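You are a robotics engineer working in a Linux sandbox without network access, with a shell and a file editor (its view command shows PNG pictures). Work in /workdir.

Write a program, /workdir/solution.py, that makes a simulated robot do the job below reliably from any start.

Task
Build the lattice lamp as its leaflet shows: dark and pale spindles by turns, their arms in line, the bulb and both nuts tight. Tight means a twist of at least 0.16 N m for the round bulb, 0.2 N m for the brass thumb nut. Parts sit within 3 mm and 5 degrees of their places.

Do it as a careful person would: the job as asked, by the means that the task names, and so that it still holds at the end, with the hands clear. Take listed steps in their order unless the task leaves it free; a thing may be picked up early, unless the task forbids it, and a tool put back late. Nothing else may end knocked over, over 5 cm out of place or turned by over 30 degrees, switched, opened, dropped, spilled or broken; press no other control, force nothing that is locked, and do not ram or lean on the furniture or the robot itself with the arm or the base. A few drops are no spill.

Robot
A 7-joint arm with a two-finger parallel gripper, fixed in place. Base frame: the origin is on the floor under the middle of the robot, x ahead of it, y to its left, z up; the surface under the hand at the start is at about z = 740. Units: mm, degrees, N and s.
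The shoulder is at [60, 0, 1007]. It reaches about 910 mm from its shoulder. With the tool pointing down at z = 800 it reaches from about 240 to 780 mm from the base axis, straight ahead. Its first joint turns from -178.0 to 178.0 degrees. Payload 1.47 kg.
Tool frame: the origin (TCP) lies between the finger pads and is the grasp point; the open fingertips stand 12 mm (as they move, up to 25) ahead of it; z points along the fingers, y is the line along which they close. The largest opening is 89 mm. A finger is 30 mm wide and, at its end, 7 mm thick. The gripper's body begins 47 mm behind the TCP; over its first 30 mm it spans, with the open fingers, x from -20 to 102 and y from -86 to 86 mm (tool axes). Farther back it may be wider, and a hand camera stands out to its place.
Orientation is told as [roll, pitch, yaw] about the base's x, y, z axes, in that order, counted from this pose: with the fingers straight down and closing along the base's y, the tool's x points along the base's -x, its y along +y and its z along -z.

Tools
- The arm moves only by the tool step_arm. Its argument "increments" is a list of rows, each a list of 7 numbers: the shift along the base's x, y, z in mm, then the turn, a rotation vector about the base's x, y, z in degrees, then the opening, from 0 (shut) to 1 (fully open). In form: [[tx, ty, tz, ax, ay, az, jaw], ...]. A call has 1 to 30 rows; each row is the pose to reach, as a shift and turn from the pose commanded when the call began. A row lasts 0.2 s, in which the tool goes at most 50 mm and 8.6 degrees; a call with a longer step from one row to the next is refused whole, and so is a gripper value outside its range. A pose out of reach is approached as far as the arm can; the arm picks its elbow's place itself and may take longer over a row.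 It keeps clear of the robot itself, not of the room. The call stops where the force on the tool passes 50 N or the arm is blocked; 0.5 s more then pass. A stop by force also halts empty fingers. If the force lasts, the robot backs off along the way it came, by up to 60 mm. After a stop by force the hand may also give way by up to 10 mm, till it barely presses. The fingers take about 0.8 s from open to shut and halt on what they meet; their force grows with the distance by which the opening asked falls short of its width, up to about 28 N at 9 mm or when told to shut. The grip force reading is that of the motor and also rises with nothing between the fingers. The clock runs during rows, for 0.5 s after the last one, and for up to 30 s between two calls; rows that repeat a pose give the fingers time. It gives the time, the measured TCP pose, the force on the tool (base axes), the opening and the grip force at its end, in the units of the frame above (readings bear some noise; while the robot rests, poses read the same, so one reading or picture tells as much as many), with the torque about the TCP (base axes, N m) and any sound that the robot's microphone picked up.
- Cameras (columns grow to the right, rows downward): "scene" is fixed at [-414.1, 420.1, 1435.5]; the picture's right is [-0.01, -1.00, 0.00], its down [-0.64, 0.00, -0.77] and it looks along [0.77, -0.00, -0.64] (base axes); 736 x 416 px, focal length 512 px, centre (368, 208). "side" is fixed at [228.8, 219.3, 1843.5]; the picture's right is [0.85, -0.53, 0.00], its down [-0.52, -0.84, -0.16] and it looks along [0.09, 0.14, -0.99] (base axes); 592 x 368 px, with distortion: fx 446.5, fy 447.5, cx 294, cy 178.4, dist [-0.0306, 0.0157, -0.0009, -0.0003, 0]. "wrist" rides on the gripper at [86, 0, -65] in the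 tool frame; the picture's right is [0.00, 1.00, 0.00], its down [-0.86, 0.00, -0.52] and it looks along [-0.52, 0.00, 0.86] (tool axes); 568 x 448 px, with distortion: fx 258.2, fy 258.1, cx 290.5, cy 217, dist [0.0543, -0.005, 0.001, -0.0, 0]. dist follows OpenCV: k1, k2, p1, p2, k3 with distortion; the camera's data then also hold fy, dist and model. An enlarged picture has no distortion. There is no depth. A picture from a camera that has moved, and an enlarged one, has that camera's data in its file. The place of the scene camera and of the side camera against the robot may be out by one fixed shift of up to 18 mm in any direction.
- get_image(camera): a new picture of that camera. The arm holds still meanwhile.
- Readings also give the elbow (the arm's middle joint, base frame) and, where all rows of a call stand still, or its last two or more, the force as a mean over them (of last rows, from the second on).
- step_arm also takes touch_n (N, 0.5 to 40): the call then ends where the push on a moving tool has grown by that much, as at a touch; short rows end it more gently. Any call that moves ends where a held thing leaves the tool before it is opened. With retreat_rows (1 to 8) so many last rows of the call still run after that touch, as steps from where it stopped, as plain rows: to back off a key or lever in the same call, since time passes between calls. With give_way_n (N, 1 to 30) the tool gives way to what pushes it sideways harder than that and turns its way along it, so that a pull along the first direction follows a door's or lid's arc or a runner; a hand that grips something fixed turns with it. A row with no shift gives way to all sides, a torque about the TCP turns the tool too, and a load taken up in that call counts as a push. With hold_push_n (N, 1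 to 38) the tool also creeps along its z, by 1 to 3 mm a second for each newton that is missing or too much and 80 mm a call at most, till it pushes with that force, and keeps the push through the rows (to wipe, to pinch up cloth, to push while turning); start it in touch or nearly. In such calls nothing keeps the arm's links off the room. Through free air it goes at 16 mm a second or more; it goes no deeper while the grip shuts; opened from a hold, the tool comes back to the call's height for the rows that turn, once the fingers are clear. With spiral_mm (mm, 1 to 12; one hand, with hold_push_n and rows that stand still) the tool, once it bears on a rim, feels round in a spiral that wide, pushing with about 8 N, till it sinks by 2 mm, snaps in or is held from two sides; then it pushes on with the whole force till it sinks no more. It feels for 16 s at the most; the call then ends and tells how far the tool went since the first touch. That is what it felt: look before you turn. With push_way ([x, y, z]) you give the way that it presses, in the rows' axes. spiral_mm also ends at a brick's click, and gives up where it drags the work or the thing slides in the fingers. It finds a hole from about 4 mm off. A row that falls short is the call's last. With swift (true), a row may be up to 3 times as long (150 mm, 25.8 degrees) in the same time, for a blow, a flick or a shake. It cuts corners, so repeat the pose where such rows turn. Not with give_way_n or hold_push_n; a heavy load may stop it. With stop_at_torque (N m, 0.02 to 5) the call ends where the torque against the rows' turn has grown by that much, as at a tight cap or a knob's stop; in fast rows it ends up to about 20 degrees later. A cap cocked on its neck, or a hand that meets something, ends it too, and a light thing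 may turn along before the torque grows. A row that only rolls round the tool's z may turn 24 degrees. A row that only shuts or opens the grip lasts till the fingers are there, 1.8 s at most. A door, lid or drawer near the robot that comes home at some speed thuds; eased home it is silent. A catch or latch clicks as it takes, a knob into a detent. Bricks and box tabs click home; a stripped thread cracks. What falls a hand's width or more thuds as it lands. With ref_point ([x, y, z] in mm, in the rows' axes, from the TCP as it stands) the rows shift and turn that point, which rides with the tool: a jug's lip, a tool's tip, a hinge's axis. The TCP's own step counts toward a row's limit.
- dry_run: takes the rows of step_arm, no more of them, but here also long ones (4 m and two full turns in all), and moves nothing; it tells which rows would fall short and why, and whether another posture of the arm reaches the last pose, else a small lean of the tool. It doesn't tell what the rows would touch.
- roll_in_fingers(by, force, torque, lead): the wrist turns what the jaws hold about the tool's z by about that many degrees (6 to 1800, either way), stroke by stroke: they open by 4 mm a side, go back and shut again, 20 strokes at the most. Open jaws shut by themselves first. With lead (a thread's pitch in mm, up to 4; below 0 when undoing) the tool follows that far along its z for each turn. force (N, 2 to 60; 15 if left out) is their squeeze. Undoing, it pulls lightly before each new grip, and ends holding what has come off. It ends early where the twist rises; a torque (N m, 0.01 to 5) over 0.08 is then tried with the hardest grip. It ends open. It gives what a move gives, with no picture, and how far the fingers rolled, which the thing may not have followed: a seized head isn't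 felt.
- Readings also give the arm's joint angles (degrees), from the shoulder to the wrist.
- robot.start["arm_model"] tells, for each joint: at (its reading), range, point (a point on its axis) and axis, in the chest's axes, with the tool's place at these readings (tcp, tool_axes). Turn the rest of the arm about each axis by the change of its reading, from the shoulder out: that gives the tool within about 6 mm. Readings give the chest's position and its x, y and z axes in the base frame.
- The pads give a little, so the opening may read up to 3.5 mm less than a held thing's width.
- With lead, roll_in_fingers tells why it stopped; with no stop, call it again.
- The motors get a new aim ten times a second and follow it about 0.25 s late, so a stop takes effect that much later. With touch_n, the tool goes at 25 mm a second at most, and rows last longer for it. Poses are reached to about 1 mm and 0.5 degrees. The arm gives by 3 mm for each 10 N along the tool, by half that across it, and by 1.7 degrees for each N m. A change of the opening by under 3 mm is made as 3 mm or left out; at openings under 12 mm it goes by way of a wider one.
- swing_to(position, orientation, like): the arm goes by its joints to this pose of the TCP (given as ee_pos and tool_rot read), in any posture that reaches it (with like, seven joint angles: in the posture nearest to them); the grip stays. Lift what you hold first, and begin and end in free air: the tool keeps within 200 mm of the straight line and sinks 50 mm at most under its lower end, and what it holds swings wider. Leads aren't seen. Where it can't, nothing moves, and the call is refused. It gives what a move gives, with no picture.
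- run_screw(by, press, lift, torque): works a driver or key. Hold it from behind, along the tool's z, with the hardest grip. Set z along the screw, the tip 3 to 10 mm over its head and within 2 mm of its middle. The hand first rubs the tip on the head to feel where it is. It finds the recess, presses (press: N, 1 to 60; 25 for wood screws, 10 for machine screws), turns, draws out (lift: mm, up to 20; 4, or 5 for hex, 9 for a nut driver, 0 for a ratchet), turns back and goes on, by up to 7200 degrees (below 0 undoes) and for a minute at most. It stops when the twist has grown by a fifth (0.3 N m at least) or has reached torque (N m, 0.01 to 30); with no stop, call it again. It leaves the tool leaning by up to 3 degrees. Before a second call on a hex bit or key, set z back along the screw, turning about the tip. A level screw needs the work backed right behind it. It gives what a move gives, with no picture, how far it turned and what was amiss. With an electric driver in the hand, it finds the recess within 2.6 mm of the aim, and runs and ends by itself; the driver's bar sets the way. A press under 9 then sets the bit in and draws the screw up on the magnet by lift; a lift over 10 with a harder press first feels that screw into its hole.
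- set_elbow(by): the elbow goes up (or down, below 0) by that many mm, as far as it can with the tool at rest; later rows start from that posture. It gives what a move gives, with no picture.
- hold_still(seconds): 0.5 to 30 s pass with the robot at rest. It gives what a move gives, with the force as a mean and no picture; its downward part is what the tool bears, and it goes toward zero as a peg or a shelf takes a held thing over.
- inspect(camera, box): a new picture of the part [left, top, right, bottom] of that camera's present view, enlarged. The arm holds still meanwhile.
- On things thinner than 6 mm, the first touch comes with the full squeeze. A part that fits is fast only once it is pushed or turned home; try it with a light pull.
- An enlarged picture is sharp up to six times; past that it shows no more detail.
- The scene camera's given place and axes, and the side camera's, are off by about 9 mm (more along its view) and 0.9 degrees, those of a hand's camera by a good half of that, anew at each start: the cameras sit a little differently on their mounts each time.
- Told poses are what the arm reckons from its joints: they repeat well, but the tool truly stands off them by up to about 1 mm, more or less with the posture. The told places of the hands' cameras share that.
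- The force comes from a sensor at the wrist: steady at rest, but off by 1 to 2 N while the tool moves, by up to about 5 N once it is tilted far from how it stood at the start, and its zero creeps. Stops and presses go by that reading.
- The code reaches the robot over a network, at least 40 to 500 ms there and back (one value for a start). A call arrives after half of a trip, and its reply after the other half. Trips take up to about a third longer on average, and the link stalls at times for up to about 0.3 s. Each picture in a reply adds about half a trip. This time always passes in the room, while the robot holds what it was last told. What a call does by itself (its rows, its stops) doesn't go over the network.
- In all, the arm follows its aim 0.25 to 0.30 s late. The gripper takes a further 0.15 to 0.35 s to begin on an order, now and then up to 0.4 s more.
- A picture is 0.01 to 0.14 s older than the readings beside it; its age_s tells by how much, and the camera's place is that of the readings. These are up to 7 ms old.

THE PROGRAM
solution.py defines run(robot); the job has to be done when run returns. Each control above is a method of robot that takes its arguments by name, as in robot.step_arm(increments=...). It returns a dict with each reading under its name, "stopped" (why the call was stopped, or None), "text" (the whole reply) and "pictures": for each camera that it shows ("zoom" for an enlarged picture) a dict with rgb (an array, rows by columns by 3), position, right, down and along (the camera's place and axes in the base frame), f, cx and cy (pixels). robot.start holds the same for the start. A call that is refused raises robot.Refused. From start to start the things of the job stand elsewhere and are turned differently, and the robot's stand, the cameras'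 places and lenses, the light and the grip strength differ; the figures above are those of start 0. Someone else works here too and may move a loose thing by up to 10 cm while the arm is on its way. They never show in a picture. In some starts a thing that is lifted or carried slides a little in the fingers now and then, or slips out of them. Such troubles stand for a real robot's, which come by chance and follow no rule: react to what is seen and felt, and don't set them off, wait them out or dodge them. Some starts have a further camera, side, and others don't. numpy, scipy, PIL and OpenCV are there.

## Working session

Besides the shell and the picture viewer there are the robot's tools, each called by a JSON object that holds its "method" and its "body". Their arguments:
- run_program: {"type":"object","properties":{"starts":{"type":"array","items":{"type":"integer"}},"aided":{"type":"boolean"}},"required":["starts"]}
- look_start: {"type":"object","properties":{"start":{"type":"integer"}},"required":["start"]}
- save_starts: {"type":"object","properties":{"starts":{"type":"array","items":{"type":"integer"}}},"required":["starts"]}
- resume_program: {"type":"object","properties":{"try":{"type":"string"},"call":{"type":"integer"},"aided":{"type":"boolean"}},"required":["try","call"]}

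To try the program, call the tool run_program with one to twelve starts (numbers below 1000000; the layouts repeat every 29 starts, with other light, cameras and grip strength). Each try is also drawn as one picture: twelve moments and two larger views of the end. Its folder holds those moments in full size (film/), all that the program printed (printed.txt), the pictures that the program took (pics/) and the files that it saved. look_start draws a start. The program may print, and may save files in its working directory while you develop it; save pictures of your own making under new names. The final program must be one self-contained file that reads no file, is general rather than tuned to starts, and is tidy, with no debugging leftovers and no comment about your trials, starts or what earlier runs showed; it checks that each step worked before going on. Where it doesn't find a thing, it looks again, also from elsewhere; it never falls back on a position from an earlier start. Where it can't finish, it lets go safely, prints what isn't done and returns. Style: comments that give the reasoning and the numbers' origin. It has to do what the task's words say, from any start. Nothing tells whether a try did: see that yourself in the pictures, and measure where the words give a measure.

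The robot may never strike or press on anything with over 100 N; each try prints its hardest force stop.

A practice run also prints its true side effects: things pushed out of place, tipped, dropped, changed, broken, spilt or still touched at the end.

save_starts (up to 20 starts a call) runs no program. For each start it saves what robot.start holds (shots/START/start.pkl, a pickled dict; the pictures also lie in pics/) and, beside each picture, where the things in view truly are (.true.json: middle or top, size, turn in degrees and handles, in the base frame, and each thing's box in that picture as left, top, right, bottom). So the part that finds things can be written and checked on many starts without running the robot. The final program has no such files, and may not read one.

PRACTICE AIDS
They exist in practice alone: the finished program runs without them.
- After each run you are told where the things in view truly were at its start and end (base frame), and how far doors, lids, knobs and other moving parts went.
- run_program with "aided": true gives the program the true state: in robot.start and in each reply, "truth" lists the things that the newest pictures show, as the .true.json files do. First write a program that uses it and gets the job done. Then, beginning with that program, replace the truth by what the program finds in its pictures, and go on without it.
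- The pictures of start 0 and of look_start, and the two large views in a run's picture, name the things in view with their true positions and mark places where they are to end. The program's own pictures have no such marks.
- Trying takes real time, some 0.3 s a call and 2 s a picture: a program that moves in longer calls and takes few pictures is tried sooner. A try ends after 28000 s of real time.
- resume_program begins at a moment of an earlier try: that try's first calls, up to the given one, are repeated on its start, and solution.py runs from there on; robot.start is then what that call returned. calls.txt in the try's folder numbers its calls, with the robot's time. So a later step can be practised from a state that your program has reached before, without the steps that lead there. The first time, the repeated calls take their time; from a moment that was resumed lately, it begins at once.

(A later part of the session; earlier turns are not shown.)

```bash
cd /workdir && cat src/70_work.py
```

```text
# ---------------------------------------------------------------------------
# Handling the parts.
# ---------------------------------------------------------------------------
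LOOKOUT = TABLE + 340.      # clears the leaflet, the tallest thing
# Level offsets at which a hole is felt for; the chamfers catch a part from about 1 mm off.
TAPS = np.vstack([np.zeros((1, 3)), circle(1.4, 0., 1.5)[0][::2], circle(2.8, 0., 1.6)[0]])


def squared(seen, planned):
    """A part's pose in the closed hand: the pads centre it, and leave it its place and lean in their plane."""
    change = untwist(seen @ inverse(planned))
    return twist(change * [1, 0, 1, 0, 1, 0]) @ planned


def twin(kind, pose, like):
    """Of the poses in which a part looks as in this one, the nearest to the other."""
    alike = pose @ symmetries(kind)
    return alike[(alike[:, :3, :3] * like[:3, :3]).sum(axis=(1, 2)).argmax()]


def play(thing):
    """How freely a look from the grip's side may move a part; it shows the panel edge on only."""
    if thing.kind == 'panel':
        return doubt([.05, 2., .05, .5, .02, .5], thing.pose)
    return LEVEL if thing.lean < 20 or laid_flat(thing) is not None else FREE


class Worker:
    """Looks for things, takes them and puts them down."""

    def __init__(self, robot):
        self.robot = robot
        self.arm = Arm(robot)
        self.table = Table(self.arm.camera)
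        self.planner = Planner(self.arm, self.table)
        self.held = self.grip = self.in_hand = None
        self.sweeps = 0
        scene = robot.start['pictures']['scene']        # the fixed camera is aimed at the work
        eye, along = np.array(scene['position']), np.array(scene['along'])
        self.middle = eye + along * (TABLE - eye[2]) / along[2]

    def rise(self):
        """Straight up, to above everything on the table."""
        arm = self.arm
        arm.follow(self.planner.within_reach(arm.line(arm.pose, shift(z=max(0., LOOKOUT - arm.pose[2, 3])) @ arm.pose)))
        arm.raise_elbow()
        self.track()

    def travel(self, target, loosely=False):
        arm = self.arm
        if abs(arm.joints[2]) > 85:
            # At 420 mm from the first joint the upper arm stands upright, so it can turn on the spot.
            self.go(arm.from_polar(arm.polar(arm.pose) * [1, 0, 0, 0, 0, 1] + [0, 420., LOOKOUT + 70., 0, 0, 0]))
            arm.untwist_shoulder()
        self.go(target)
        self.check('the pose is out of reach' if arm.steps(arm.pose, target, 5., 3.) > 1 and not loosely else None)

    def go(self, target):
        arm = self.arm
        arm.raise_elbow()
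        self.track()
        for leg in self.planner.way(target, self.held):
            for narrow, rows in itertools.groupby(leg, key=lambda row: row[1]):
                poses = [row[0] for row in rows]
                if len(poses) > 1 or arm.steps(arm.pose, poses[0], 1., .5) > 1:
                    self.check(arm.follow(poses, touch_n=10.) if narrow else arm.follow(poses))
        arm.raise_elbow()

    def track(self):
        if self.held:
            self.held.pose = self.arm.pose @ self.in_hand

    def check(self, stopped):
        """Raise a hitch if a move was cut short or the part is out of the hand."""
        self.track()
        if self.held and (self.arm.opening < max(self.grip.width - 5., 1.) or 'left' in (stopped or '')):
            self.table.things.remove(self.held)
            self.held = None
            raise Hitch('the part slipped out')
        if stopped:
            raise Hitch(stopped)

    def sweep(self):
        """Pictures of the whole table from two arcs round the robot, each time from a little elsewhere."""
        arm, views = self.arm, []
        middle = bearing(self.middle - arm.shoulder) + (0, 6, -4)[self.sweeps % 3]
        self.sweeps += 1
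        self.rise()
        arm.set_opening(FULL_OPENING)
        for azimuth, distance, heading in ([(14 * k - 9, 400., 90) for k in range(-4, 5)]
                                           + [(11 * k + 6, 590., -90) for k in range(5, -6, -1)]):
            lookout = hand_pose((distance, 0., LOOKOUT), heading, -15.)
            arm.follow(arm.arc(arm.pose, shift(*arm.shoulder[:2]) @ turn('z', middle + azimuth) @ lookout))
            views.append(arm.wide())
        return views

    def study(self, spot, reach, count):
        """Enlarged pictures of a spot's surroundings from several sides."""
        views = []
        self.rise()
        self.arm.set_opening(FULL_OPENING)
        for pose in self.planner.vantages(spot, 330., count):
            self.travel(pose, loosely=True)
            views.append(self.arm.zoom([spot], reach))
            align(views[-1], self.table.landmarks(), self.table.things)
        return views

    def survey(self):
        """Find the plinth, learn from it how the camera sits, and find all else."""
        arm, table = self.arm, self.table
        while not table.plinth:
            if self.sweeps == 3:
                raise Hitch('the plinth is not to be seen')
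            views = self.sweep()
            table.find_plinth(views, self.middle)
        table.things = [table.plinth]
        fingers = []
        for opening in (50., 20.):
            arm.set_opening(opening)
            fingers.append(arm.zoom(apply(arm.pose, finger_outline(50.).ends.reshape(-1, 3)), 8.))
        table.calibrate(views, fingers)
        table.recognise(views, table.plinth.centre, 720.)
        self.search(KIT)

    def search(self, kinds):
        """Look for what is missing: closely where the pictures gave a hint of it, then on the whole table."""
        table = self.table
        for sweep in (False, True):
            if sweep and any(map(table.missing, kinds)):
                views = self.sweep()
                table.follow_plinth(views)
                table.review(views, table.plinth.centre, 620.)
            for spot in table.hints(kinds):
                if any(map(table.missing, kinds)):
                    table.recognise(self.study(spot, 110., 4), spot, 130.)

    def picture(self, thing, margin):
        return self.arm.zoom(apply(thing.pose, thing.shape.skin), margin)

    def confirm(self, thing, views):
        """Raise a hitch, and forget the thing, if the pictures do not show it."""
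        if match(thing, views, self.table.others(thing))[0] < (THERE if len(views) > 2 else .45):
            self.table.things.remove(thing)
            self.table.refuted.append(thing)
            raise Hitch('the part is not where it was', thing.centre)

    def look(self, thing):
        """Fit a loose thing from close by."""
        table, view = self.table, self.picture(thing, 12.)
        if thing.kind == 'panel':
            fit(thing, [view], table.others(thing), play(thing))
        else:
            table.settle(thing, [view], 5.)
        if 'spindle' in thing.kind and thing.lean < 20:
            table.find_arms(thing, [view])
        self.confirm(thing, [view])
        return view

    def take(self, plan, view):
        """Come down on a part, look once more and lift it."""
        arm, thing, grip = self.arm, plan.thing, plan.grip
        tool = plan.source @ grip.tool
        self.planner.failures[thing, grip] += 1.5       # should it come to this part again, another grip is tried
        self.check(arm.glide(shift(z=50) @ tool))
        self.check(arm.glide(tool, 5., touch_n=6.))
        close = self.picture(thing, 8.)
        fit(thing, [view, close], self.table.others(thing), play(thing), (1.5, 1., .6, .4, .3))
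        self.confirm(thing, [view, close])
        arm.set_opening(0.)
        arm.rest()
        if abs(arm.opening - grip.width) > min(3.2, grip.width - 1.):
            raise Hitch('the fingers did not close on the part')
        source = twin(thing.kind, thing.pose, plan.source)
        self.held, self.grip, self.in_hand = thing, grip, squared(inverse(arm.pose) @ source, inverse(grip.tool))
        self.check(arm.glide(shift(z=20) @ arm.aim, 5., touch_n=12.))
        self.check(arm.glide(shift(z=30) @ arm.aim, 15.))
        if self.table.over_plinth(source[:3, 3]):
            self.rise()

    def look_in_hand(self, view):
        """See whether the part has slid between the pads; the round bulb may also have rolled sideways."""
        thing, tool = self.held, self.arm.pose
        self.track()
        others, ball = self.table.others(thing), thing.kind == 'bulb'
        pivot, waist = tool @ shift(*apply(self.in_hand, self.grip.point)), shift(*self.grip.point)
        count = match(thing, [view], others)[1]
        scores = {thing: evidence(thing, [view], others)}
        # The more a trial may change, the more it has to gain; seen end on, a turn only heaps up edges.
        for leans, rolls, spread, handicap in (([0], [0], .1, .12), (range(-12, 13, 2), range(-9, 10, 3), 3., .16)):
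            trial = Thing(thing.kind, thing.pose)
            best_of(trial, [pivot @ turn('y', lean) @ inverse(pivot) @ thing.pose @ waist @ turn('x', roll) @ inverse(waist)
                            for lean in leans for roll in (rolls if ball else [0])],
                    grid(9., 1.)[:, [0, 2, 1]] @ tool[:3, :3].T, [view], others, .8)
            spreads = [2., 1., 2., spread, spread, spread] if ball else [2., .1, 2., .1, spread, .1]
            fit(trial, [view], others, doubt(spreads, tool), (1.2, .7, .5, .4, .3, .3))
            scores[trial] = evidence(trial, [view], others, count) - handicap * count
        self.in_hand = inverse(tool) @ max(scores, key=scores.get).pose
        self.track()
        if match(thing, [view], others)[0] < .4:
            raise Hitch('the part sits askew in the hand')

    def look_along_panel(self, view):
        """Of the held panel the camera sees one narrow end; where that stops tells how it has turned in the fingers."""
        panel = self.held
        self.track()
        others, pivot = self.table.others(panel), panel.pose @ shift(*self.grip.point)
        fit(panel, [view], others, doubt([.02, 1.5, .02, 1., .02, .02], panel.pose), (2., 1.2, .7, .5, .4, .3))
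        heights = np.arange(-70., 70., .5)
        end = apply(panel.pose, np.outer(heights, UP) + [panel.shape.solids[0].half[0], 0, 0])
        yellow = sample(view.tone, view.project(end)[0])[:, 2]
        foot = end[20 + np.convolve(yellow, np.repeat([1., -1.], 20), 'valid').argmax()]
        angles = np.arange(-10., 10., .1)
        poses = [pivot @ turn('y', angle) @ inverse(pivot) @ panel.pose for angle in angles]
        corners = view.project(np.array([apply(pose, [panel.shape.solids[0].half[0], 0, 0]) for pose in poses]))[0]
        panel.pose = poses[np.linalg.norm(corners - view.project(foot)[0], axis=1).argmin()]
        self.in_hand = inverse(self.arm.pose) @ panel.pose

    def carry(self, plan, height):
        """Bring the held part this high over its goal and look at both; gives the goal as then seen."""
        arm, thing, base, goal = self.arm, self.held, plan.base, plan.goal
        self.travel(shift(z=height) @ goal @ inverse(self.in_hand))
        foot = thing.shape.skin[thing.shape.skin[:, 2] < 1.]
        view = arm.zoom(np.vstack([apply(thing.pose, thing.shape.skin), apply(shift(z=-28.) @ thing.pose, foot)]), 14.)
        self.check(None)
        if thing.kind != 'panel':
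            self.look_in_hand(view)
        elif self.grip.final:
            self.look_along_panel(view)
        if base:
            relative = inverse(base.pose) @ goal
            share, count = self.table.refit(base, [view], doubt([1., 1., .3, .05, .05, .2]))
            if share < .35 and count > 40:
                raise Hitch('the place is not where it was')
            goal = base.pose @ relative
        if not self.planner.has_room(thing, goal @ inverse(self.in_hand), self.grip.gap):
            raise Hitch('as the part now sits, the hand has no room')
        return goal

    def press(self, tool, mm, force):
        """Go to the pose until the part touches; tells how far above the pose that was."""
        stopped = self.arm.glide(tool, mm, touch_n=force)
        self.check(None if 'as much as was asked' in (stopped or '') else stopped)
        return self.arm.pose[2, 3] - tool[2, 3]

    def enter(self, tool, entry):
        """Bring the part 4.5 mm into a hole that it meets so far above the tool's pose; gives that pose, corrected.

        The arm gives 3 mm for 10 N, so a part that misses bears on the rim with 15 N at most."""
        arm = self.arm
        self.press(shift(z=entry + 4.) @ tool, 5., 6.)
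        force, torque = arm.force, arm.torque
        for tap in TAPS:
            if tap.any():
                self.check(arm.follow([shift(z=entry + 3.) @ aimed, shift(*tap[:2], entry + 3.) @ tool]))
            aimed = shift(*tap) @ tool
            for _ in range(4):
                above = self.press(shift(z=entry - 4.5) @ aimed, 1.5, 14.)
                push = arm.force - force
                end_caught = self.held.shape.radius > 100 and abs((arm.torque - torque) @ tool[:3, 1]) > .25
                if above < 1.4 and push[2] < 3.5 and not end_caught:
                    return aimed
                if np.linalg.norm(push[:2]) < 1.:
                    break
                aimed = shift(*.8 * unit(push[:2])) @ aimed       # the chamfer pushes toward the hole's middle
        raise Hitch('the part does not go in')

    def lower(self, goal, entries):
        """Bring the held part down to the goal, through each hole that it meets on the way."""
        arm, tool = self.arm, goal @ inverse(self.in_hand)
        self.check(arm.glide(shift(z=arm.pose[2, 3] - tool[2, 3]) @ tool, 10.))
        for entry in entries:
            tool = self.enter(tool, entry)
        if arm.pose[2, 3] - tool[2, 3] > 7:
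            self.press(shift(z=4.) @ tool, 5., 8.)
        force = arm.force
        for depth in (2., 4.5, 7.):
            if self.press(shift(z=-depth) @ tool, 1.5, 9.) > depth + 2.5:
                raise Hitch('the part does not go home')
            if arm.force[2] - force[2] > 1.5 or arm.pose[2, 3] > tool[2, 3] + 1. - depth:
                break
        return arm.force - force

    def release(self, pose):
        """Let go of the part, which then has this pose, and back off."""
        arm = self.arm
        arm.set_opening(self.grip.gap)
        if self.held:
            self.held.pose, self.held = pose, None
        arm.glide(shift(z=15) @ arm.aim, 5.)
        arm.glide(shift(z=35) @ arm.aim, 15.)

    def deliver(self, plan, height, put):
        """Carry the part over its goal and put it in; after a miss it is looked at anew, as it may have slid."""
        goal = self.carry(plan, height)
        hover = self.arm.pose[2, 3]
        try:
            put(goal)
        except Hitch:
            if not self.held:
                raise
            self.check(self.arm.glide(shift(z=hover - self.arm.pose[2, 3]) @ self.arm.pose, 5.))
            goal = self.carry(plan._replace(goal=goal), height)
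            put(goal)
        return goal

    def stand(self, plan):
        """Stand the held part at a station."""
        entries = [TABLE + plan.base.shape.skin[:, 2].max() - plan.goal[2, 3]] if plan.base else []
        self.release(self.deliver(plan, sum(entries) + 20., lambda goal: self.lower(goal, entries)))

    def change_grip(self, grip):
        """Stand the panel on the table and move the fingers along it, open so little that they keep it upright."""
        arm, panel = self.arm, self.held
        pose = self.planner.footing(panel, (self.grip, grip))
        self.travel(shift(z=25.) @ pose @ inverse(self.in_hand))
        self.lower(pose, ())
        arm.set_opening(grip.gap)
        self.check(arm.glide(pose @ shift(self.grip.point[0] - grip.point[0], 0, -5.) @ grip.tool, 12.))
        self.check(arm.glide(pose @ grip.tool, 10.))
        arm.rest()
        arm.set_opening(0.)
        arm.rest()
        self.grip, self.in_hand = grip, squared(inverse(arm.pose) @ pose, inverse(grip.tool))
        self.check(arm.glide(shift(z=30) @ arm.aim, 8.))

    def set_down(self):
        """Be rid of the held part: at a station, or failing that by laying it on the bare table."""
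        thing = self.held
        try:
            self.rise()
            plan = self.planner.aside(thing, self.grip, False)
            if plan and np.isfinite(plan.cost):
                self.stand(plan)
        except Hitch as hitch:
            print(f'setting the {thing.kind} aside: {hitch}')
        if self.held:
            self.rise()
            plan = self.planner.aside(thing, self.grip, True)
            if not plan:
                raise Hitch('there is no room to lay the part down')
            tool = plan.goal @ inverse(self.in_hand)
            self.travel(shift(z=25.) @ tool, loosely=True)
            self.press(shift(z=-15.) @ tool, 3., 4.)
            self.release(plan.goal)
            self.table.things.remove(thing)     # it may topple, so it is looked for anew
```

```bash
cd /workdir && cat src/40_search.py
```

```text
# ---------------------------------------------------------------------------
# Finding things: colours that agree across many pictures give guesses, edges decide.
# ---------------------------------------------------------------------------
class Mosaic:
    """The pictures' colours, projected onto level planes and averaged."""
    CELL = 3.

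    def __init__(self, views, middle, reach):
        self.views = [(view, view.unhidden()) for view in views]
        self.corner = np.asarray(middle[:2]) - reach
        self.count = int(2 * reach / self.CELL)
        self.layers = {}

    def places(self, rows, columns):
        return self.corner + self.CELL * np.stack([columns, rows], -1)

    def cells_in(self, corners):
        cells = ((np.asarray(corners)[:, :2] - self.corner) / self.CELL).astype(np.int32)
        return cv2.fillConvexPoly(np.zeros((self.count,) * 2, np.uint8), cv2.convexHull(cells), 1) > 0

    def layer(self, colour, height):
        """The chance of the colour in each cell at this height over the table."""
        height = 6 * round(height / 6)
        if (colour, height) not in self.layers:
            total = np.zeros((self.count, self.count, 2), np.float32)
            for view, mask in self.views:
                back = inverse(view.pose)
                plane = np.c_[self.CELL * back[:3, :2], apply(back, [*self.corner, TABLE + height])]
                lens = np.array([[view.f, 0, view.middle[0]], [0, view.f, view.middle[1]], [0, 0, 1]])
                # Slanting rays count less, and those near the horizon not at all.
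                ys, xs = np.ogrid[:mask.shape[0], :mask.shape[1]]
                x, y = np.float32((xs - view.middle[0]) / view.f), np.float32((ys - view.middle[1]) / view.f)
                down = -view.pose[2, :3].astype(np.float32)
                weight = mask * np.maximum((down[0] * x + down[1] * y + down[2]) / np.sqrt(1 + x * x + y * y) - .35, 0)
                total += cv2.warpPerspective(np.dstack([view.colour(colour) * weight, weight]), lens @ plane,
                                             total.shape[:2], flags=cv2.INTER_LINEAR | cv2.WARP_INVERSE_MAP)
            self.layers[colour, height] = np.pad(total[..., 0] / (total[..., 1] + .05), 90)
        return self.layers[colour, height]

    def mean(self, colour, P):
        """For each cell, the colour's mean over points given from that cell of the table."""
        total = np.zeros((self.count, self.count), np.float32)
        for x, y, z in P:
            row, column = 90 + round(y / self.CELL), 90 + round(x / self.CELL)
            total += self.layer(colour, z)[row:row + self.count, column:column + self.count]
        return total / len(P)

    def guesses(self, kind, attitudes, allowed):
        """The likeliest poses: the thing's colours are there, and its main colour is not beside it."""
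        main = SHAPES[kind].solids[0].colour
        best, which = np.zeros(allowed.shape, np.float32), np.zeros(allowed.shape, int)
        for k, attitude in enumerate(attitudes):
            inside, beside = probes(SHAPES[kind], attitude)
            score = sum((1. if colour == main else .4) * self.mean(colour, P) for colour, P in inside.items())
            score -= .8 * self.mean(main, beside)
            which[score > best] = k
            best = np.maximum(best, score)
        best *= allowed
        apart = 2 * int(SHAPES[kind].radius / 12) + 5
        peaks = np.argwhere((best == ndimage.maximum_filter(best, apart)) & (best > min(.3, .6 * best.max())))
        peaks = sorted(map(tuple, peaks), key=lambda cell: -best[cell])
        return [(shift(*self.places(*cell), TABLE) @ attitudes[which[cell]], best[cell]) for cell in peaks]


def probes(shape, pose):
    """Points well inside each material of a shape, and points level with the main one's beside it."""
    step = np.clip(shape.radius / 6, 6., 30.)
    inside = {}
    for solid in shape.solids:
        core = np.maximum(solid.half - 3., 0.) * ([0, 0, 1] if isinstance(solid, Lathe) else 1)
        P = np.stack(np.meshgrid(*[spaced(-h, h, step) for h in core]), -1).reshape(-1, 3)
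        if isinstance(solid, Box) and solid.half[2] < 12:
            P[:, 2] = solid.half[2]
        inside.setdefault(solid.colour, []).append(apply(pose @ solid.at, P))
    main = shape.solids[0]
    start, ways = inside[main.colour][0], circle(1., 0., 1.)[0]
    walk = start[:, None, None] + ways[:, None] * np.arange(4., 36., 3.)[:, None]
    sides = ConvexHull(apply(pose @ main.at, main.skin(step))[:, :2]).equations
    out = (walk[..., :2] @ sides[:, :2].T + sides[:, 2]).max(axis=-1) > 4.5
    beside = np.take_along_axis(walk, out.argmax(axis=2)[..., None, None], 2)[out.any(axis=2)][:, 0]
    return {colour: thinned(np.vstack(P), step) for colour, P in inside.items()}, thinned(beside, 1.5 * step)


def resting(kind):
    """Ways in which a thing may rest; each is a list of poses about its centre's place on the table."""
    def lying(lean, height, turns=360):
        return [shift(z=height) @ turn('z', yaw) @ turn('y', lean) @ shift(*-SHAPES[kind].centre) @ roll
                for yaw in range(0, turns, 15)]

    roll = turn('z', 90) if 'spindle' in kind else np.eye(4)        # a lying spindle has its arms level
    if 'spindle' in kind:
        return [[shift(z=5)], lying(90, 9, 180) + lying(72, 20) + lying(90, 29, 180)]
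    if kind == 'post':
        return [[shift(z=5)], lying(90, 12, 180) + lying(74, 20) + lying(60, 26) + lying(90, 31, 180)]
    if kind == 'bulb':
        return [[shift(z=HOLDER_FLOOR)], lying(70, 18)]
    if kind == 'nut':
        return [[np.eye(4)]]
    return [[turn('z', yaw) @ shift(*-SHAPES[kind].centre[:2])
             for yaw in range(0, 360 if kind in ('plinth', 'leaflet') else 180, 4)]]


def laid_flat(thing):
    """For a thing that lies about flat on the table, the pose in which it lies quite flat."""
    lean, height, leeway = (70.4, 17.9, 12.) if thing.kind == 'bulb' else (90., thing.shape.solids[0].half[0], 6.)
    rise = TABLE + height - thing.centre[2]
    if abs(thing.lean - lean) < leeway and abs(rise) < leeway * 2 / 3:
        return moved(thing, np.r_[0, 0, rise, unit(np.cross(UP, thing.pose[:3, 2])) * np.radians(lean - thing.lean)])
    return None


def nearest_views(views, thing, count=7):
    """The pictures that show most of the thing, and from nearest."""
    marks = apply(thing.pose, thing.shape.skin[::max(1, len(thing.shape.skin) // 20)])
    worth = [view.clear(marks, ()).mean() * view.f / np.linalg.norm(view.pose[:3, 3] - thing.centre) for view in views]
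    return [views[k] for k in np.argsort(worth)[::-1][:count] if worth[k] > 0]


def overlap(a, b):
    """Whether two things reach into each other, further than a tenon into its hole."""
    if np.linalg.norm(a.centre - b.centre) > a.shape.radius + b.shape.radius:
        return False
    return any((q.shape.distance(apply(inverse(q.pose) @ p.pose, p.shape.skin)) < 0).mean() > .2
               for p, q in ((a, b), (b, a)))


LEVEL = doubt([8, 8, .3, .1, .1, 6])        # for a thing that rests on something level
FREE = doubt([6, 6, 4, 12, 12, 12])
THERE = .39     # from several sides, a thing shows over half of its edges and an empty place under 0.3


class Table:
    """What is known of the things on the table."""

    def __init__(self, camera):
        self.camera = camera
        self.things = []
        self.plinth = None
        self.outline = None
        self.rejected = []      # what the last search took for a missing thing, but could not bear out
        self.refuted = []       # what a close look showed not to be there

    def all(self, kind):
        return [thing for thing in self.things if thing.kind == kind]

    def loose(self, kind):
        return [thing for thing in self.all(kind) if not thing.place]

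    def missing(self, kind):
        return KIT[kind] - len(self.all(kind))

    def others(self, *these):
        return [thing for thing in self.things if thing not in these]

    def landmarks(self, *but):
        """The things whose edges are plain and whose poses are well known."""
        return [thing for thing in self.others(*but) if thing.kind not in ('panel', 'stand', 'holder', 'leaflet')]

    def over_plinth(self, point, margin=0.):
        return (np.abs(apply(inverse(self.plinth.pose), point)[:2]) < self.plinth.shape.solids[0].half[:2] + margin).all()

    def hints(self, kinds):
        """A few spots, well apart, where a missing thing of these kinds may be."""
        spots = []
        for thing in self.rejected:
            if thing.kind in kinds and self.missing(thing.kind) and not any(overlap(thing, other) for other in self.things):
                spots += [thing.centre] * all(np.linalg.norm(thing.centre - spot) > 80. for spot in spots)
        return spots[:3]

    def find_plinth(self, views, middle):
        """The plinth is the largest dark thing; seen from several sides it also shows how the camera sits."""
        self.camera.balance(views)
        mosaic = Mosaic(views, middle, 700.)
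        tried = []
        for pose, _ in mosaic.guesses('plinth', resting('plinth')[0], np.ones((mosaic.count,) * 2))[:3]:
            for flip in (0, 180):
                self.camera.error, plinth = np.eye(4), Thing('plinth', pose @ turn('z', flip))
                near = nearest_views(views, plinth, 14)
                self.camera.calibrate([(plinth, near, (), doubt([20, 20, .5, .05, .05, 6]))],
                                      np.repeat([14, 10, 7, 5, 3, 2, 1], 3))
                tried.append((match(plinth, near, ())[0], self.camera.error, plinth))
            if max(trial[0] for trial in tried) > .6:
                break
        score, self.camera.error, plinth = max(tried, key=lambda trial: trial[0], default=(0, np.eye(4), None))
        self.plinth = plinth if score > .45 else None
        return score

    def calibrate(self, views, finger_views):
        """The fingers fix where the camera sits, things far apart on the table fix where it points."""
        sightings = [(thing, nearest_views(views, thing, 14), self.others(thing), doubt([20, 20, .5, .05, .05, 6]))
                     for thing in self.things if thing.kind in ('plinth', 'middle rail', 'top rail', 'rack')]
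        self.camera.calibrate(sightings + finger_sightings(finger_views), (2, 2, 1.5, 1.5, 1, 1, .7, .5, .4, .3))

    def on_top(self, points):
        """How far inside the table's edge the points are."""
        return np.array([cv2.pointPolygonTest(self.outline, (float(x), float(y)), True) for x, y in points[:, :2]])

    def seat(self, thing):
        """Put an upright thing down on what is under it, or into the hole there."""
        height = 0.
        for base in self.things:
            x, y, _ = apply(inverse(base.pose), thing.pose[:3, 3])
            half = base.shape.solids[0].half
            if base.kind in ('rack', 'pegs', 'holder', 'plinth') and abs(x) < half[0] and abs(y) < half[1]:
                height = 2 * half[2]
                if base.kind == 'rack' and 'spindle' in thing.kind:
                    height -= TENON
        height = {'panel': STAND_FLOOR, 'bulb': HOLDER_FLOOR}.get(thing.kind, height)      # these stand in a groove or hole only
        thing.pose = shift(*thing.pose[:2, 3], TABLE + height) @ turn('z', bearing(thing.pose[:3, 0]))

    def settle(self, thing, views, reach, leans=()):
        """Fit a thing whose place is known to within the reach; tells how well its edges then agree."""
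        others, views = self.others(thing), nearest_views(views, thing)
        upright = thing.lean < 20
        turns = (0,) if upright else (-10, 0, 10)
        if upright and 'spindle' in thing.kind:
            turns = range(0, 180, 15)
        elif thing.shape.radius > 100 and reach > 10:
            turns = range(-12, 13, 3)
        if upright:
            self.seat(thing)
        poses = [moved(thing, np.radians([0, 0, 0, 0, 0, yaw])) for yaw in turns]
        poses += [shift(*thing.centre[:2], TABLE) @ pose for pose in leans
                  if abs(unit(pose[:2, 2]) @ unit(thing.pose[:2, 2])) > .95]
        best_of(thing, poses, grid(reach, max(1.5, reach / 7)), views, others, max(1.2, reach / 7))
        if upright:
            self.seat(thing)
        slacks = (6, 4) * (reach > 10) + (3, 2, 1.5, 1, .7, .5)
        fit(thing, views, others, LEVEL if upright and thing.kind != 'panel' else FREE, slacks)
        if laid_flat(thing) is not None:
            thing.pose = laid_flat(thing)
            fit(thing, views, others, LEVEL, (1.5, 1., .7, .5))
        share, count = match(thing, views, others)
        return share * min(count / 90., 1.)     # a few edges may agree by chance

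    def find_arms(self, spindle, views, gain=0.):
        """Turn a standing spindle so that most of its edges are borne out, if that gains such a share of them."""
        others = self.others(spindle)
        trials = [Thing(spindle.kind, spindle.pose @ turn('z', yaw)) for yaw in range(0, 180, 10)]
        scores = [evidence(trial, views, others) for trial in trials]
        scores[0] += gain * match(spindle, views, others)[1]
        spindle.pose = trials[np.argmax(scores)].pose
        fit(spindle, views, others, LEVEL, (1., .7, .5, .4, .3))

    def find_lean(self, panel, views):
        """A groove lets the panel lean by 3.5 degrees either way, and a fit may take one face's edges for the other's."""
        others, foot = self.others(panel), shift(*panel.pose[:3, 3]) @ turn('z', bearing(panel.pose[:3, 0]))
        trials = [Thing('panel', foot @ turn('x', lean)) for lean in (-3.5, -1.7, 0., 1.7, 3.5)]
        for trial in trials:
            fit(trial, views, others, FREE, (2., 1.5, 1., .7, .4, .3))
        panel.pose = max(trials, key=lambda trial: match(trial, views, others)[0]).pose

    def find_edge(self, mosaic):
        """The table is the rectangle round the larger patches of its colour."""
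        top = ndimage.binary_opening(mosaic.layer('table', 0)[90:-90, 90:-90] > .7, iterations=4)
        labels = ndimage.label(top)[0]
        areas = np.bincount(labels[top])
        cells = np.argwhere(np.isin(labels, np.flatnonzero(areas > .1 * areas.max())))
        self.outline = cv2.boxPoints(cv2.minAreaRect(mosaic.places(*cells.T).astype(np.float32)))

    def credible(self, thing, edges, score, close):
        """Real things score over 0.05 from afar and show half of their edges from close by."""
        if not self.missing(thing.kind) or any(overlap(thing, other) for other in self.things):
            return False
        doubted = any(other.kind == thing.kind and overlap(thing, other) for other in self.refuted)
        return score > .05 and (edges > .5 if close else not doubted)

    def recognise(self, views, middle, reach):
        """Look within the reach of a point for whatever of the kit is not known."""
        mosaic = Mosaic(views, middle, reach)
        if self.outline is None:
            self.find_edge(mosaic)
        self.rejected = []
        for kinds in (('leaflet', 'top rail', 'middle rail', 'rack', 'pegs'), ('panel', 'holder'),
                      ('bulb', 'nut', 'post', 'dark spindle', 'pale spindle')):
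            trials = [trial for kind in kinds if self.missing(kind) for trial in self.trials(kind, mosaic, views)]
            for score, edges, thing in sorted(trials, key=lambda trial: -trial[0]):
                if self.credible(thing, edges, score, reach < 300.):
                    if 'spindle' in thing.kind and thing.lean < 20:
                        self.find_arms(thing, nearest_views(views, thing))
                    self.things.append(thing)
                else:
                    self.rejected.append(thing)
        # What the panel and the bulb stand in is largely hidden by them.
        for kind, base, turns in (('panel', 'stand', [0]), ('bulb', 'holder', range(0, 180, 6))):
            for thing in self.all(kind):
                known = [other for other in self.all(base) if np.linalg.norm((other.pose - thing.pose)[:2, 3]) < 15.]
                if thing.lean < 20 and not known and not self.over_plinth(thing.centre):
                    under = Thing(base, shift(*thing.pose[:2, 3], TABLE) @ turn('z', bearing(thing.pose[:3, 0])))
                    best_of(under, [under.pose @ turn('z', yaw) for yaw in turns], np.zeros((1, 3)),
                            nearest_views(views, under), self.things, 2.)
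                    self.things = self.others(*self.all(base)) + [under]

    def trials(self, kind, mosaic, views):
        """Things of this kind where its colours are, each with a score from its colours and edges."""
        allowed = ndimage.binary_dilation(mosaic.cells_in(self.outline), iterations=3)
        allowed &= np.linalg.norm(mosaic.places(*np.indices(allowed.shape)), axis=-1) < 1020.      # the arm's reach
        for leaflet in self.all('leaflet'):     # its drawings would pass for parts, its corners for the bulb
            rim = 35 * (kind == 'bulb')
            allowed &= ~mosaic.cells_in(apply(leaflet.pose, [[x, y, 0] for x in (-210 - rim, 210 + rim) for y in (-rim, 400)]))
        for attitudes in resting(kind):
            guesses = ((Thing(kind, pose), colour) for pose, colour in mosaic.guesses(kind, attitudes, allowed))
            free = (guess for guess in guesses if not any(overlap(guess[0], other) for other in self.things))
            for thing, colour in itertools.islice(free, 2 * KIT[kind] + 2):
                reach = {'leaflet': 36., 'panel': 28.}.get(kind, 6.)
                edges = self.settle(thing, views, reach, attitudes if thing.lean > 20 else ())
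                yield edges * edges * colour, edges, thing

    def review(self, views, middle, reach):
        """Forget the loose things that are gone from their places, and look for all that is missing."""
        gone = []
        for thing in self.others(self.plinth):
            if not thing.place and thing.kind in KIT and np.linalg.norm((thing.centre - middle)[:2]) < reach:
                share, count = match(thing, nearest_views(views, thing), self.others(thing))
                gone += [thing] * bool(count > 60 and share < THERE)
        self.things = self.others(*gone)
        self.recognise(views, middle, reach + 100.)
        for thing in gone:      # what is only in the way is safer kept than forgotten
            self.things += [thing] * (thing.kind not in PARTS and self.missing(thing.kind) > 0)

    def follow_plinth(self, views):
        """Fit the plinth anew, and look for it in its surroundings if it has been moved."""
        plinth, near = self.plinth, nearest_views(views, self.plinth, 10)
        if self.refit(plinth, near, LEVEL, (4, 3, 2, 1, .7, .5))[0] > .45:
            return
        mosaic = Mosaic(views, plinth.centre, 300.)
        for pose, _ in mosaic.guesses('plinth', resting('plinth')[0], np.ones((mosaic.count,) * 2))[:2]:
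            found = Thing('plinth', pose @ turn('z', 180. * (pose[:3, 0] @ plinth.pose[:3, 0] < 0)))
            fit(found, near, (), doubt([20, 20, .3, .1, .1, 6]), np.repeat([14, 10, 7, 5, 3, 2, 1], 2))
            if match(found, near, ())[0] > match(plinth, near, ())[0] + .1:
                self.move(plinth, found.pose)

    def move(self, base, pose):
        """What is built on the plinth goes with it."""
        change = pose @ inverse(base.pose)
        for thing in self.things:
            if thing is base or base is self.plinth and thing.place:
                thing.pose = change @ thing.pose

    def refit(self, base, views, stiffness, slacks=(2., 1.2, .7, .4, .3)):
        """Fit the plinth or a thing that carries others; tells how well its edges then agree."""
        near, afield, others = Thing(base.kind, base.pose), Thing(base.kind, base.pose), self.others(base)
        best_of(afield, [base.pose], grid(4., 1.), views, others, .8)
        for seen in (near, afield):
            fit(seen, views, others, stiffness, slacks)
        # A search may gain 20 edge points by chance; one that undoes a wrong fit gains 60.
        self.move(base, (afield if evidence(afield, views, others) > evidence(near, views, others) + 32. else near).pose)
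        return match(base, views, others)
```

```bash
cd /workdir && cat src/50_arm.py && cat dev/h.py dev/x6.py
```

```text
# ---------------------------------------------------------------------------
# Moving the arm.
# ---------------------------------------------------------------------------
TOOL_DOWN = turn('y', 180.)     # the pose that told orientations are counted from
FULL_OPENING = 89.
SPAN = 646.     # from shoulder to wrist, with the elbow still bent by 10 degrees


class Arm:
    """The robot's controls in terms of tool poses."""

    def __init__(self, robot):
        self.robot = robot
        self.jaw, self.elbow_roll = 1., 0.
        self.note(robot.start)
        self.aim, self.free_force = self.pose, np.zeros(3)
        model = robot.start['arm_model']
        self.shoulder = np.array(robot.start['chest position']) + model['point'][0]
        self.camera = Camera(robot.start['pictures']['wrist'], self.pose)

    def note(self, reply):
        self.reply = reply
        self.pose = shift(*reply['ee_pos'])
        self.pose[:3, :3] = Rotation.from_euler('xyz', reply['tool_rot'], degrees=True).as_matrix()
        self.pose = self.pose @ TOOL_DOWN
        self.opening = reply['gripper_width']
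        self.force, self.torque = np.array(reply['wrist_force']), np.array(reply['ft_torque'])
        self.joints = np.array(reply['joint angles'])
        return reply['stopped']

    def rest(self):
        """Let the arm settle, which takes it longer than a call lasts, and read where it is.

        Rows count from the pose last commanded, which the joints' steps of 0.1 degrees miss by up to
        0.5 mm.  So that aim is kept track of, and drawn only part of the way to each reading."""
        self.note(self.robot.hold_still(seconds=.5))
        miss = untwist(inverse(self.aim) @ self.pose)
        if np.linalg.norm(self.force - self.free_force) < 4:
            self.aim = self.aim @ twist(miss * (.4 if np.linalg.norm(miss[:3]) < 1.3 else .8))

    def view(self, picture):
        return View(picture, self.pose, self.opening, self.camera)

    def wide(self):
        self.rest()
        return self.view(self.robot.get_image(camera='wrist')['pictures']['wrist'])

    def zoom(self, points, margin=12.):
        """An enlarged picture of the points and so many mm around them."""
        self.rest()
        camera = self.camera
        local = apply(inverse(self.pose @ camera.mount @ camera.error), points)
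        scale = camera.f / np.maximum(local[:, 2:], 20.)
        uv = camera.middle + scale * local[:, :2]
        low, high = np.clip([(uv - scale * margin).min(axis=0), (uv + scale * margin).max(axis=0)], 0, camera.size)
        size = camera.size * np.clip(((high - low) / camera.size).max(), .2, 1.)
        corner = np.clip((low + high - size) / 2, 0, camera.size - size)
        box = [int(v) for v in np.r_[corner, corner + size]]
        return self.view(self.robot.inspect(camera='wrist', box=box)['pictures']['zoom'])

    def posture(self, T):
        """Wrist point, forearm direction, distance from the shoulder, wrist bend and roll, elbow up.

        From the arm's model: upper arm 298, forearm 351 with its axis 12.7 degrees off the line
        to the elbow, and a wrist that lies 247 behind the TCP and 76 beside the tool's axis."""
        z, x = T[..., :3, 2], T[..., :3, 0]
        wrist = knuckle = T[..., :3, 3] - 247 * z
        for _ in range(5):
            line = wrist - self.shoulder
            span = np.linalg.norm(line, axis=-1)
            corner = np.arccos(np.clip((span ** 2 + 351 ** 2 - 298 ** 2) / (2 * 351 * span), -1, 1))
            pitch = (np.arcsin(line[..., 2] / span) - corner - np.radians(12.7))[..., None]
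            forearm = np.cos(pitch) * unit(line * [1, 1, 0]) + np.sin(pitch) * UP
            cos = (forearm * z).sum(axis=-1)
            outward = np.cross(z, unit(np.cross(UP, line)))
            across = forearm - cos[..., None] * z
            forward = (across * outward).sum(axis=-1)
            # As the wrist straightens and bends back, the arm keeps to the plane of shoulder and tool.
            beside = unit(across + np.maximum(.4 - forward, 0.)[..., None] * outward)
            wrist = knuckle - 76 * beside
        roll = np.arctan2((np.cross(beside, x) * z).sum(axis=-1), (beside * x).sum(axis=-1))
        return wrist, forearm, span, np.degrees(np.arctan2(forward, cos)), np.degrees(roll)

    def strain(self, T):
        """A cost for each pose that grows toward the arm's limits and is endless beyond them."""
        wrist, forearm, span, bend, roll = self.posture(T)
        sideways = np.degrees(np.arcsin(np.clip((T[..., :3, 2] * unit(np.cross(UP, forearm))).sum(axis=-1), -1, 1)))
        near = np.minimum(*(np.linalg.norm((P - self.shoulder)[..., :2], axis=-1) for P in (wrist, T[..., :3, 3])))
        # Each limit with the stretch before it over which the cost rises to 1.
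        limits = [(span, SPAN, 28.), (np.abs(roll), 181., 35.), (-bend, 10., 45.), (bend, 135., 20.),
                  (np.abs(sideways), 80., 45.), (-near, -170., 70.)]
        return sum(np.where(value < limit, np.maximum(1 - (limit - value) / stretch, 0.), np.inf)
                   for value, limit, stretch in limits)

    def polar(self, T):
        """A pose as bearing and distance from the first joint, height, the tool's lean (2) and its roll."""
        line = T[:3, 3] - self.shoulder
        R = turn('z', -bearing(line))[:3, :3] @ T[:3, :3]
        axis = np.cross(-UP, R[:, 2])
        lean = unit(axis) * angle_between(-UP, R[:, 2])
        upright = Rotation.from_rotvec(-lean, degrees=True).as_matrix() @ R
        return np.array([bearing(line), np.hypot(*line[:2]), T[2, 3], lean[0], lean[1], -bearing(upright[:, 0])])

    def from_polar(self, v):
        lean = twist(np.r_[0, 0, 0, np.radians(v[3:5]), 0])
        return (shift(*self.shoulder[:2], v[2]) @ turn('z', v[0]) @ shift(v[1]) @ lean
                @ turn('z', -v[5]) @ turn('x', 180.))

    def arc(self, start, end, mm=42.):
        """Poses round the first joint; the roll takes the way that the last joint allows."""
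        a, b = self.polar(start), self.polar(end)
        a[5] = self.joints[6] + wrap(a[5] - self.joints[6])
        roll = self.posture(end)[4]
        b[5] = roll + wrap(b[5] - roll)
        fine = [self.from_polar(a + t * (b - a)) for t in np.linspace(0, 1, 9)]
        count = 8 * max(self.steps(p, q, mm, 7.5) for p, q in zip(fine, fine[1:]))
        return [self.from_polar(a + t * (b - a)) for t in np.linspace(0, 1, int(count) + 2)[1:]]

    @staticmethod
    def steps(start, end, mm, degrees):
        change = untwist(inverse(start) @ end)
        return max(np.linalg.norm(change[:3]) / mm, np.degrees(np.linalg.norm(change[3:])) / degrees)

    def line(self, start, end, mm=35.):
        count = int(self.steps(start, end, mm, min(7.5, mm / 3))) + 1
        spin = untwist(inverse(start) @ end) * [0, 0, 0, 1, 1, 1]
        return [shift(*t * (end[:3, 3] - start[:3, 3])) @ start @ twist(t * spin)
                for t in np.linspace(0, 1, count + 1)[1:]]

    def rows(self, poses, origin):
        return [[float(v) for v in np.r_[T[:3, 3] - origin[:3, 3],
                                         np.degrees(untwist(T @ inverse(origin))[3:]), self.jaw]] for T in poses]

    def command(self, control, **arguments):
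        """Run one of the controls that choose their own way; tells why it stopped."""
        stopped = self.note(getattr(self.robot, control)(**arguments))
        self.aim = self.pose
        return stopped

    def follow(self, poses, **options):
        """Go through the poses; tells why the arm stopped, if it did."""
        while poses:
            behind = self.steps(self.aim, poses[0], 49., 8.4)       # in rows; more than one where the last call fell short
            if behind > 8:
                return 'the arm fell short of its way'
            if behind > 1:
                poses = self.line(self.aim, poses[0]) + poses[1:]
            # A call's turn is kept under half a turn, where rotation vectors flip.
            count = 1
            while count < min(len(poses), 30) and self.steps(self.aim, poses[count], 1e9, 150.) < 1:
                count += 1
            stopped = self.note(self.robot.step_arm(increments=self.rows(poses[:count], self.aim), **options))
            lost = stopped or 'hold_push_n' in options or self.steps(poses[count - 1], self.pose, 10., 4.) > 1
            self.aim = self.pose if lost else poses[count - 1]
            if stopped:
                return stopped
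            poses = poses[count:]
        return None

    def glide(self, target, mm=35., **options):
        return self.follow(self.line(self.aim, target, mm), **options)

    def raise_elbow(self):
        """The arm's model holds with the elbow on top; it drifts from there on long ways."""
        roll = self.joints[2]
        if 20 < abs(roll) < 160 and abs(roll - self.elbow_roll) > 15 and abs(self.joints[1]) > 12:
            self.command('set_elbow', by=200)
            self.elbow_roll = self.joints[2]

    def untwist_shoulder(self):
        """Swing to the same tool pose with the third joint back at its middle; needs free air."""
        like = [bearing(self.pose[:3, 3] - self.shoulder), 0., 0., self.joints[3], 0., *self.joints[5:]]
        with contextlib.suppress(self.robot.Refused):       # then the arm works on as it is
            self.command('swing_to', position=self.reply['ee_pos'], orientation=self.reply['tool_rot'],
                         like=[float(angle) for angle in like])

    def set_opening(self, width):
        self.jaw = float(np.clip(width / FULL_OPENING, 0., 1.))
        return self.follow([self.aim])


# ---- development harness ----
import pickle, time, builtins, os, traceback
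from PIL import Image
np.set_printoptions(suppress=True,precision=2,linewidth=170)
_log=open('log.txt','w')
def log(*a): builtins.print(*a,file=_log,flush=True)
def print(*a): log('PRINT',*a); builtins.print(*a)
def show(T): return np.r_[T[:3,3].round(1), Rotation.from_matrix(T[:3,:3]).as_euler('xyz',degrees=True).round(1)].tolist()
def diff(A,B):
    "B against A: shift of the origin and turn, base axes"
    return np.r_[(B[:3,3]-A[:3,3]).round(1),np.degrees(untwist(B@inverse(A))[3:]).round(1)].tolist()
class Proxy:
    def __init__(s,robot,n=0): s.r=robot; s.n=n; s.start=robot.start; s.Refused=robot.Refused; s.truth=None
    def __getattr__(s,name):
        def call(**k):
            r=getattr(s.r,name)(**k); s.n+=1
            if r.get('truth'): s.truth=r['truth']
            if name not in ('get_image','inspect','hold_still'):
                o={a:b for a,b in k.items() if a!='increments'}
                inc=k.get('increments'); d=f"{len(inc)}x{np.round(inc[-1],1).tolist()}" if inc else ''
                if name=='dry_run': log(f'  #{s.n} dry',r['text'][:200]); return r
                st=(r['stopped'] or '').replace('the force on the tool changed by as much as was asked','TOUCH')
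                log(f"  #{s.n} {name if name!='step_arm' else ''}{d}{o or ''} -> {r['ee_pos']} F{r['wrist_force']} T{r['ft_torque']} w{r['gripper_width']} {'j'+str(np.round(r['joint angles']).astype(int).tolist()) if len(k.get('increments',()))>8 else ''} {st[:170]}".replace(', ',',').replace('.0,',',').replace('.0]',']'))
                t=r['text']
                if name in('roll_in_fingers',) or 'sound' in t or 'spiral_mm' in k: log('    TEXT',' | '.join(l for l in t.split('\n') if not l.startswith(('ee_pos','tool_rot','wrist_f','ft_t','gripper_w','grip_f','joint a','elbow','chest','time','joints allow','mean f'))))
            return r
        return call
def overlay(view,things,others=()):
    im=(255*(view.rgb/255.)**.7).astype('uint8')
    for t in things:
        X,n=view.outline(t.shape,t.pose,[o for o in others if o is not t])
        for u in view.project(X)[0]: cv2.circle(im,(int(round(u[0])),int(round(u[1]))),0,(0,255,255),-1)
    return im
def state(w):
    return dict(n=w.robot.n,things=[(t.kind,t.pose.copy(),t.place) for t in w.table.things],outline=w.table.outline,error=w.arm.camera.error,mount=w.arm.camera.mount,tone=w.arm.camera.table_tone,jaw=w.arm.jaw,aim=w.arm.aim,
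        held=w.table.things.index(w.held) if w.held else None,in_hand=w.in_hand,grip=grips(w.held.kind).index(w.grip) if w.held else None,extra={k:v for k,v in vars(w).items() if isinstance(v,(int,float,str,np.ndarray,set))})
def checkpoint(w,name=''):
    os.makedirs('ck',exist_ok=True); d=state(w); d['start']=w.start0; pickle.dump(d,open(f'ck/{w.robot.n}.pkl','wb')); log('CHECKPOINT',w.robot.n,name,'t',w.arm.reply['time'])
_W=[]
def _view(s,picture,_old=Arm.view):
    v=_old(s,picture)
    if _W:
        w=_W[0]; w.track(); os.makedirs('v',exist_ok=True); v.n=w.robot.n
        pic=dict(picture); pic['rgb']=cv2.imencode('.png',np.ascontiguousarray(picture['rgb'][...,:3]))[1]
        pickle.dump(dict(state(w),pic=pic,tool=s.pose,opening=s.opening,truth=w.robot.truth),open(f'v/{v.n}.pkl','wb'))
    return v
Arm.view=_view
_M=[]
def _match(thing,views,others,_old=match):
    r=_old(thing,views,others)
    if _W and views and hasattr(views[-1],'n') and not _W[0].__dict__.get('quiet'):
        v=views[-1]; v.drawn=getattr(v,'drawn',{}); v.drawn[thing.kind,tuple((thing.centre/30).round())]=Thing(thing.kind,thing.pose.copy(),thing.shape); _M.append((v,thing.kind,r,thing.pose.copy()))
    return r
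match=_match
def flush():
    for v in {id(m[0]):m[0] for m in _M}.values(): Image.fromarray(overlay(v,v.drawn.values())).save(f'v/{v.n}.jpg',quality=92)
    out=list(_M); _M.clear(); return out
def true_error(w,kind,pose):
    c=apply(pose,SHAPES[kind].centre); T=[q for q in (w.robot.truth or []) if q.get('name','').replace('bored ','')==kind and 'centre' in q]
    if not T: return ''
    q=min(T,key=lambda q:np.linalg.norm(q['centre']-c)); lean=angle_between(pose[:3,2],UP)
    return f"TRUE {(q['centre']-c).round(1).tolist()} tilt {min(q.get('tilt',0),180-q.get('tilt',0))} vs {min(lean,180-lean):.1f}"+(f" yaw {(q['yaw']-bearing(pose[:3,0])+90)%180-90:.1f}" if kind!='post' else '')
def sc(m): return f'{m[2][0]:.2f}/{m[2][1]}'
def wrapm(cls,name,after,before=None):
    if not hasattr(cls,name): return
    old=getattr(cls,name)
    def new(s,*a,**k):
        b=before(s,*a,**k) if before else None; r=None
        try: r=old(s,*a,**k); return r
        finally:
            try: after(s,r,b,*a,**k)
            except Exception: log(traceback.format_exc()[-300:])
    setattr(cls,name,new)
def _look(w,r,b,t,*a):
    m=flush(); log('look',m[-1][0].n,t.kind,sc(m[-1]),diff(b,t.pose),true_error(w,t.kind,t.pose))
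wrapm(Worker,'look',_look,lambda w,t,*a:t.pose.copy())
def _take(w,r,b,p,*a):
    m=flush(); log('take',m and m[-1][0].n,m and sc(m[-1]),m and diff(b,m[-1][3]),m and true_error(w,p.thing.kind,m[-1][3]),'w',w.arm.opening)
wrapm(Worker,'take',_take,lambda w,p,*a:p.thing.pose.copy())
def _lih(w,r,b,v,*a):
    m=flush(); t=w.held; log('in hand',v.n,' '.join(sc(x) for x in m),diff(m[0][3],m[-1][3]),'ACCEPTED' if np.abs(b-w.in_hand).max()>1e-6 else '',true_error(w,t.kind,m[0][3]))
wrapm(Worker,'look_in_hand',_lih,lambda w,*a:w.in_hand.copy())
def _lap(w,r,b,v):
    t=w.held; match(t,[v],w.table.others(t)); m=flush(); log('along panel',v.n,sc(m[-1]),'change in panel axes',show(inverse(b)@w.in_hand))
wrapm(Worker,'look_along_panel',_lap,lambda w,*a:w.in_hand.copy())
def _refit(tb,r,b,base,*a):
    flush(); log('refit',base.kind,f'{r[0]:.2f}/{r[1]}',diff(b,base.pose))
wrapm(Table,'refit',_refit,lambda tb,base,*a:base.pose.copy())
wrapm(Worker,'lower',lambda w,r,b,goal,*a:log('lowered',((w.arm.pose@w.in_hand)[:3,3]-goal[:3,3]).round(1).tolist(),'calls',w.robot.n-b),lambda w,*a:w.robot.n)
def _verify(w,r,b,t,*a):
    m=flush(); T=twin(t.kind,m[-1][3],b); log('judge',m[-1][0].n,t.name,r,sc(m[-1]),diff(b@shift(*SHAPES[t.kind].centre),T@shift(*SHAPES[t.kind].centre)),true_error(w,t.kind,m[-1][3]))
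wrapm(Builder,'sight',lambda w,r,b,p,v:p.kind=='panel' and log('sight panel',r and show(inverse(w.goal(p)[1])@r.pose)))
def _fit(thing,views,others,st,slacks=(3., 2., 1.2, .7, .4, .3),_old=fit):
    _old(thing,views,others,st,slacks)
    if _W and getattr(_W[0],'lining',None) is not None and 'spindle' in thing.kind: thing.te=true_error(_W[0],thing.kind,thing.pose).split(' ')[-1]; _W[0].lining.append(thing); match(thing,views,others)
fit=_fit
def _lined(w,r,b):
    flush(); P=w.table.plinth.pose
    for k in range(0,len(w.lining),10): log('arms',' '.join(f"{wrap(2*(bearing(t.pose[:3,0])-bearing(P[:3,0])))/2:.1f}({t.te})" for t in w.lining[k:k+10]))
    w.lining=None
wrapm(Builder,'line_up_arms',_lined,lambda w:setattr(w,'lining',[]))
wrapm(Builder,'push_flat',lambda w,r,b,t,y:log('PUSHED FLAT',t.place,round(y,1)))
wrapm(Builder,'start_thread',lambda w,r,b:log('STARTED THREAD'))
wrapm(Builder,'judge',_verify,lambda w,t,*a:w.goal(t)[1].copy())
def _confirm(w,r,b,t,V):
    if len(V)>2: m=flush(); log('confirm',t.kind,sc(m[-1]),show(t.pose))
wrapm(Worker,'confirm',_confirm)
def _plan(w,p,b,place,things,*a):
    if p: log(f'plan {place.name} cost {p.cost:.1f} tilt {p.grip.tilt} final {p.final} take',show(p.source@p.grip.tool),'put',show(p.goal@p.grip.tool),f'{time.process_time()-b:.1f}s')
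wrapm(Builder,'plan',_plan,lambda *a:time.process_time())
def _quiet(tb,*a):
    _W[0].quiet=True; return list(tb.things),time.process_time()
def _rec(tb,r,b,*a):
    w=_W[0]; w.quiet=False; log(f'recognise {time.process_time()-b[1]:.0f}s missing',{k:tb.missing(k) for k in KIT if tb.missing(k)},'gone',[t.kind for t in b[0] if t not in tb.things])
    for t in tb.things:
        if t not in b[0]: log('  +' if len(b[0])<3 else '+',t.kind,f'{getattr(t,"sc",0):.2f}/{getattr(t,"ed",0):.2f}',show(t.pose),true_error(w,t.kind,t.pose))
    log('  rejected',[(t.kind,round(float(t.sc),2),t.centre.round().tolist()) for t in sorted((t for t in tb.rejected if not any(overlap(t,o) for o in tb.things)),key=lambda t:-t.sc)[:3]])
wrapm(Table,'recognise',_rec,_quiet)
def _trials(s,*a,_old=Table.trials):
    for q,e,t in _old(s,*a): t.sc=q; t.ed=e; yield q,e,t
Table.trials=_trials
wrapm(Builder,'install',lambda w,r,b,p:None,lambda w,p:checkpoint(w,'BUILD '+p.name))
wrapm(Builder,'recover',lambda w,r,b,*a:None,lambda w,p,*a:(checkpoint(w,'RECOVER '+p.name),side(w,w.arm.pose[:3,3]-[0,0,40],110),log('TRUTH',[(q['name'][-7:],q['centre'],q['tilt']) for q in w.robot.truth or [] if np.linalg.norm(np.array(q['centre'])-w.arm.pose[:3,3])<250])))
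def begin(robot,ck=None):
    if ck is None:
        w=Builder(Proxy(robot)); w.start0={k:v for k,v in robot.start.items()}
    else:
        d=pickle.load(open(f'/workdir/runs/{ck[0]}/ck/{ck[1]}.pkl','rb')); p=Proxy(robot,d['n']); p.start=d['start']; w=Builder(p); w.start0=d['start']
        vars(w).update(d['extra']); w.arm.note(robot.start); w.arm.jaw=d['jaw']; w.arm.aim=d.get('aim',w.arm.pose); w.arm.camera.error=d['error']; w.arm.camera.table_tone=d['tone']; w.table.outline=d['outline']
        for k,T,b in d['things']: t=Thing(k,T); t.place=b; w.table.things.append(t)
        w.table.plinth=w.table.things[0]; w.held=None if d['held'] is None else w.table.things[d['held']]; w.in_hand=d['in_hand']
        if w.held: w.grip=grips(w.held.kind)[d['grip']]
    _W.append(w); return w
def side(w,p,h=70,cam='scene',name=None):
    sc=w.start0['pictures'][cam]; c=np.array(p)-sc['position']; d=c@sc['along']; u=sc['cx']+sc['f']*(c@sc['right'])/d; v=sc['cy']+sc['f']*(c@sc['down'])/d; r=sc['f']*h/d; H,W=sc['rgb'].shape[:2]
    pic=w.robot.inspect(camera=cam,box=[max(0,u-r*1.3),max(0,v-r),min(W,u+r*1.3),min(H,v+r)])['pictures']['zoom']
    os.makedirs('v',exist_ok=True); Image.fromarray((255*(pic['rgb'][...,:3]/255.)**.7).astype('uint8')).save(f'v/{w.robot.n}s.jpg',quality=92)
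CK=None
ONLY=None
PATIENCE=7
def run(robot):
    w=begin(robot,CK)
    try:
        if not CK: w.survey()
        w.read_leaflet()
        if ONLY: w.places=[p for p in w.places if any(k in p.name for k in ONLY)]
        w.build(); checkpoint(w,'end'); w.empty_hand()
    except Exception as e:
        log('FAIL',repr(e),[f'{f.name}:{f.lineno}' for f in traceback.extract_tb(e.__traceback__) if f.name!='new']); checkpoint(w,'fail')
        side(w,w.arm.pose[:3,3],70)
    print('undone',[p.name for p in w.undone()])
    side(w,w.table.plinth.centre,140)
```

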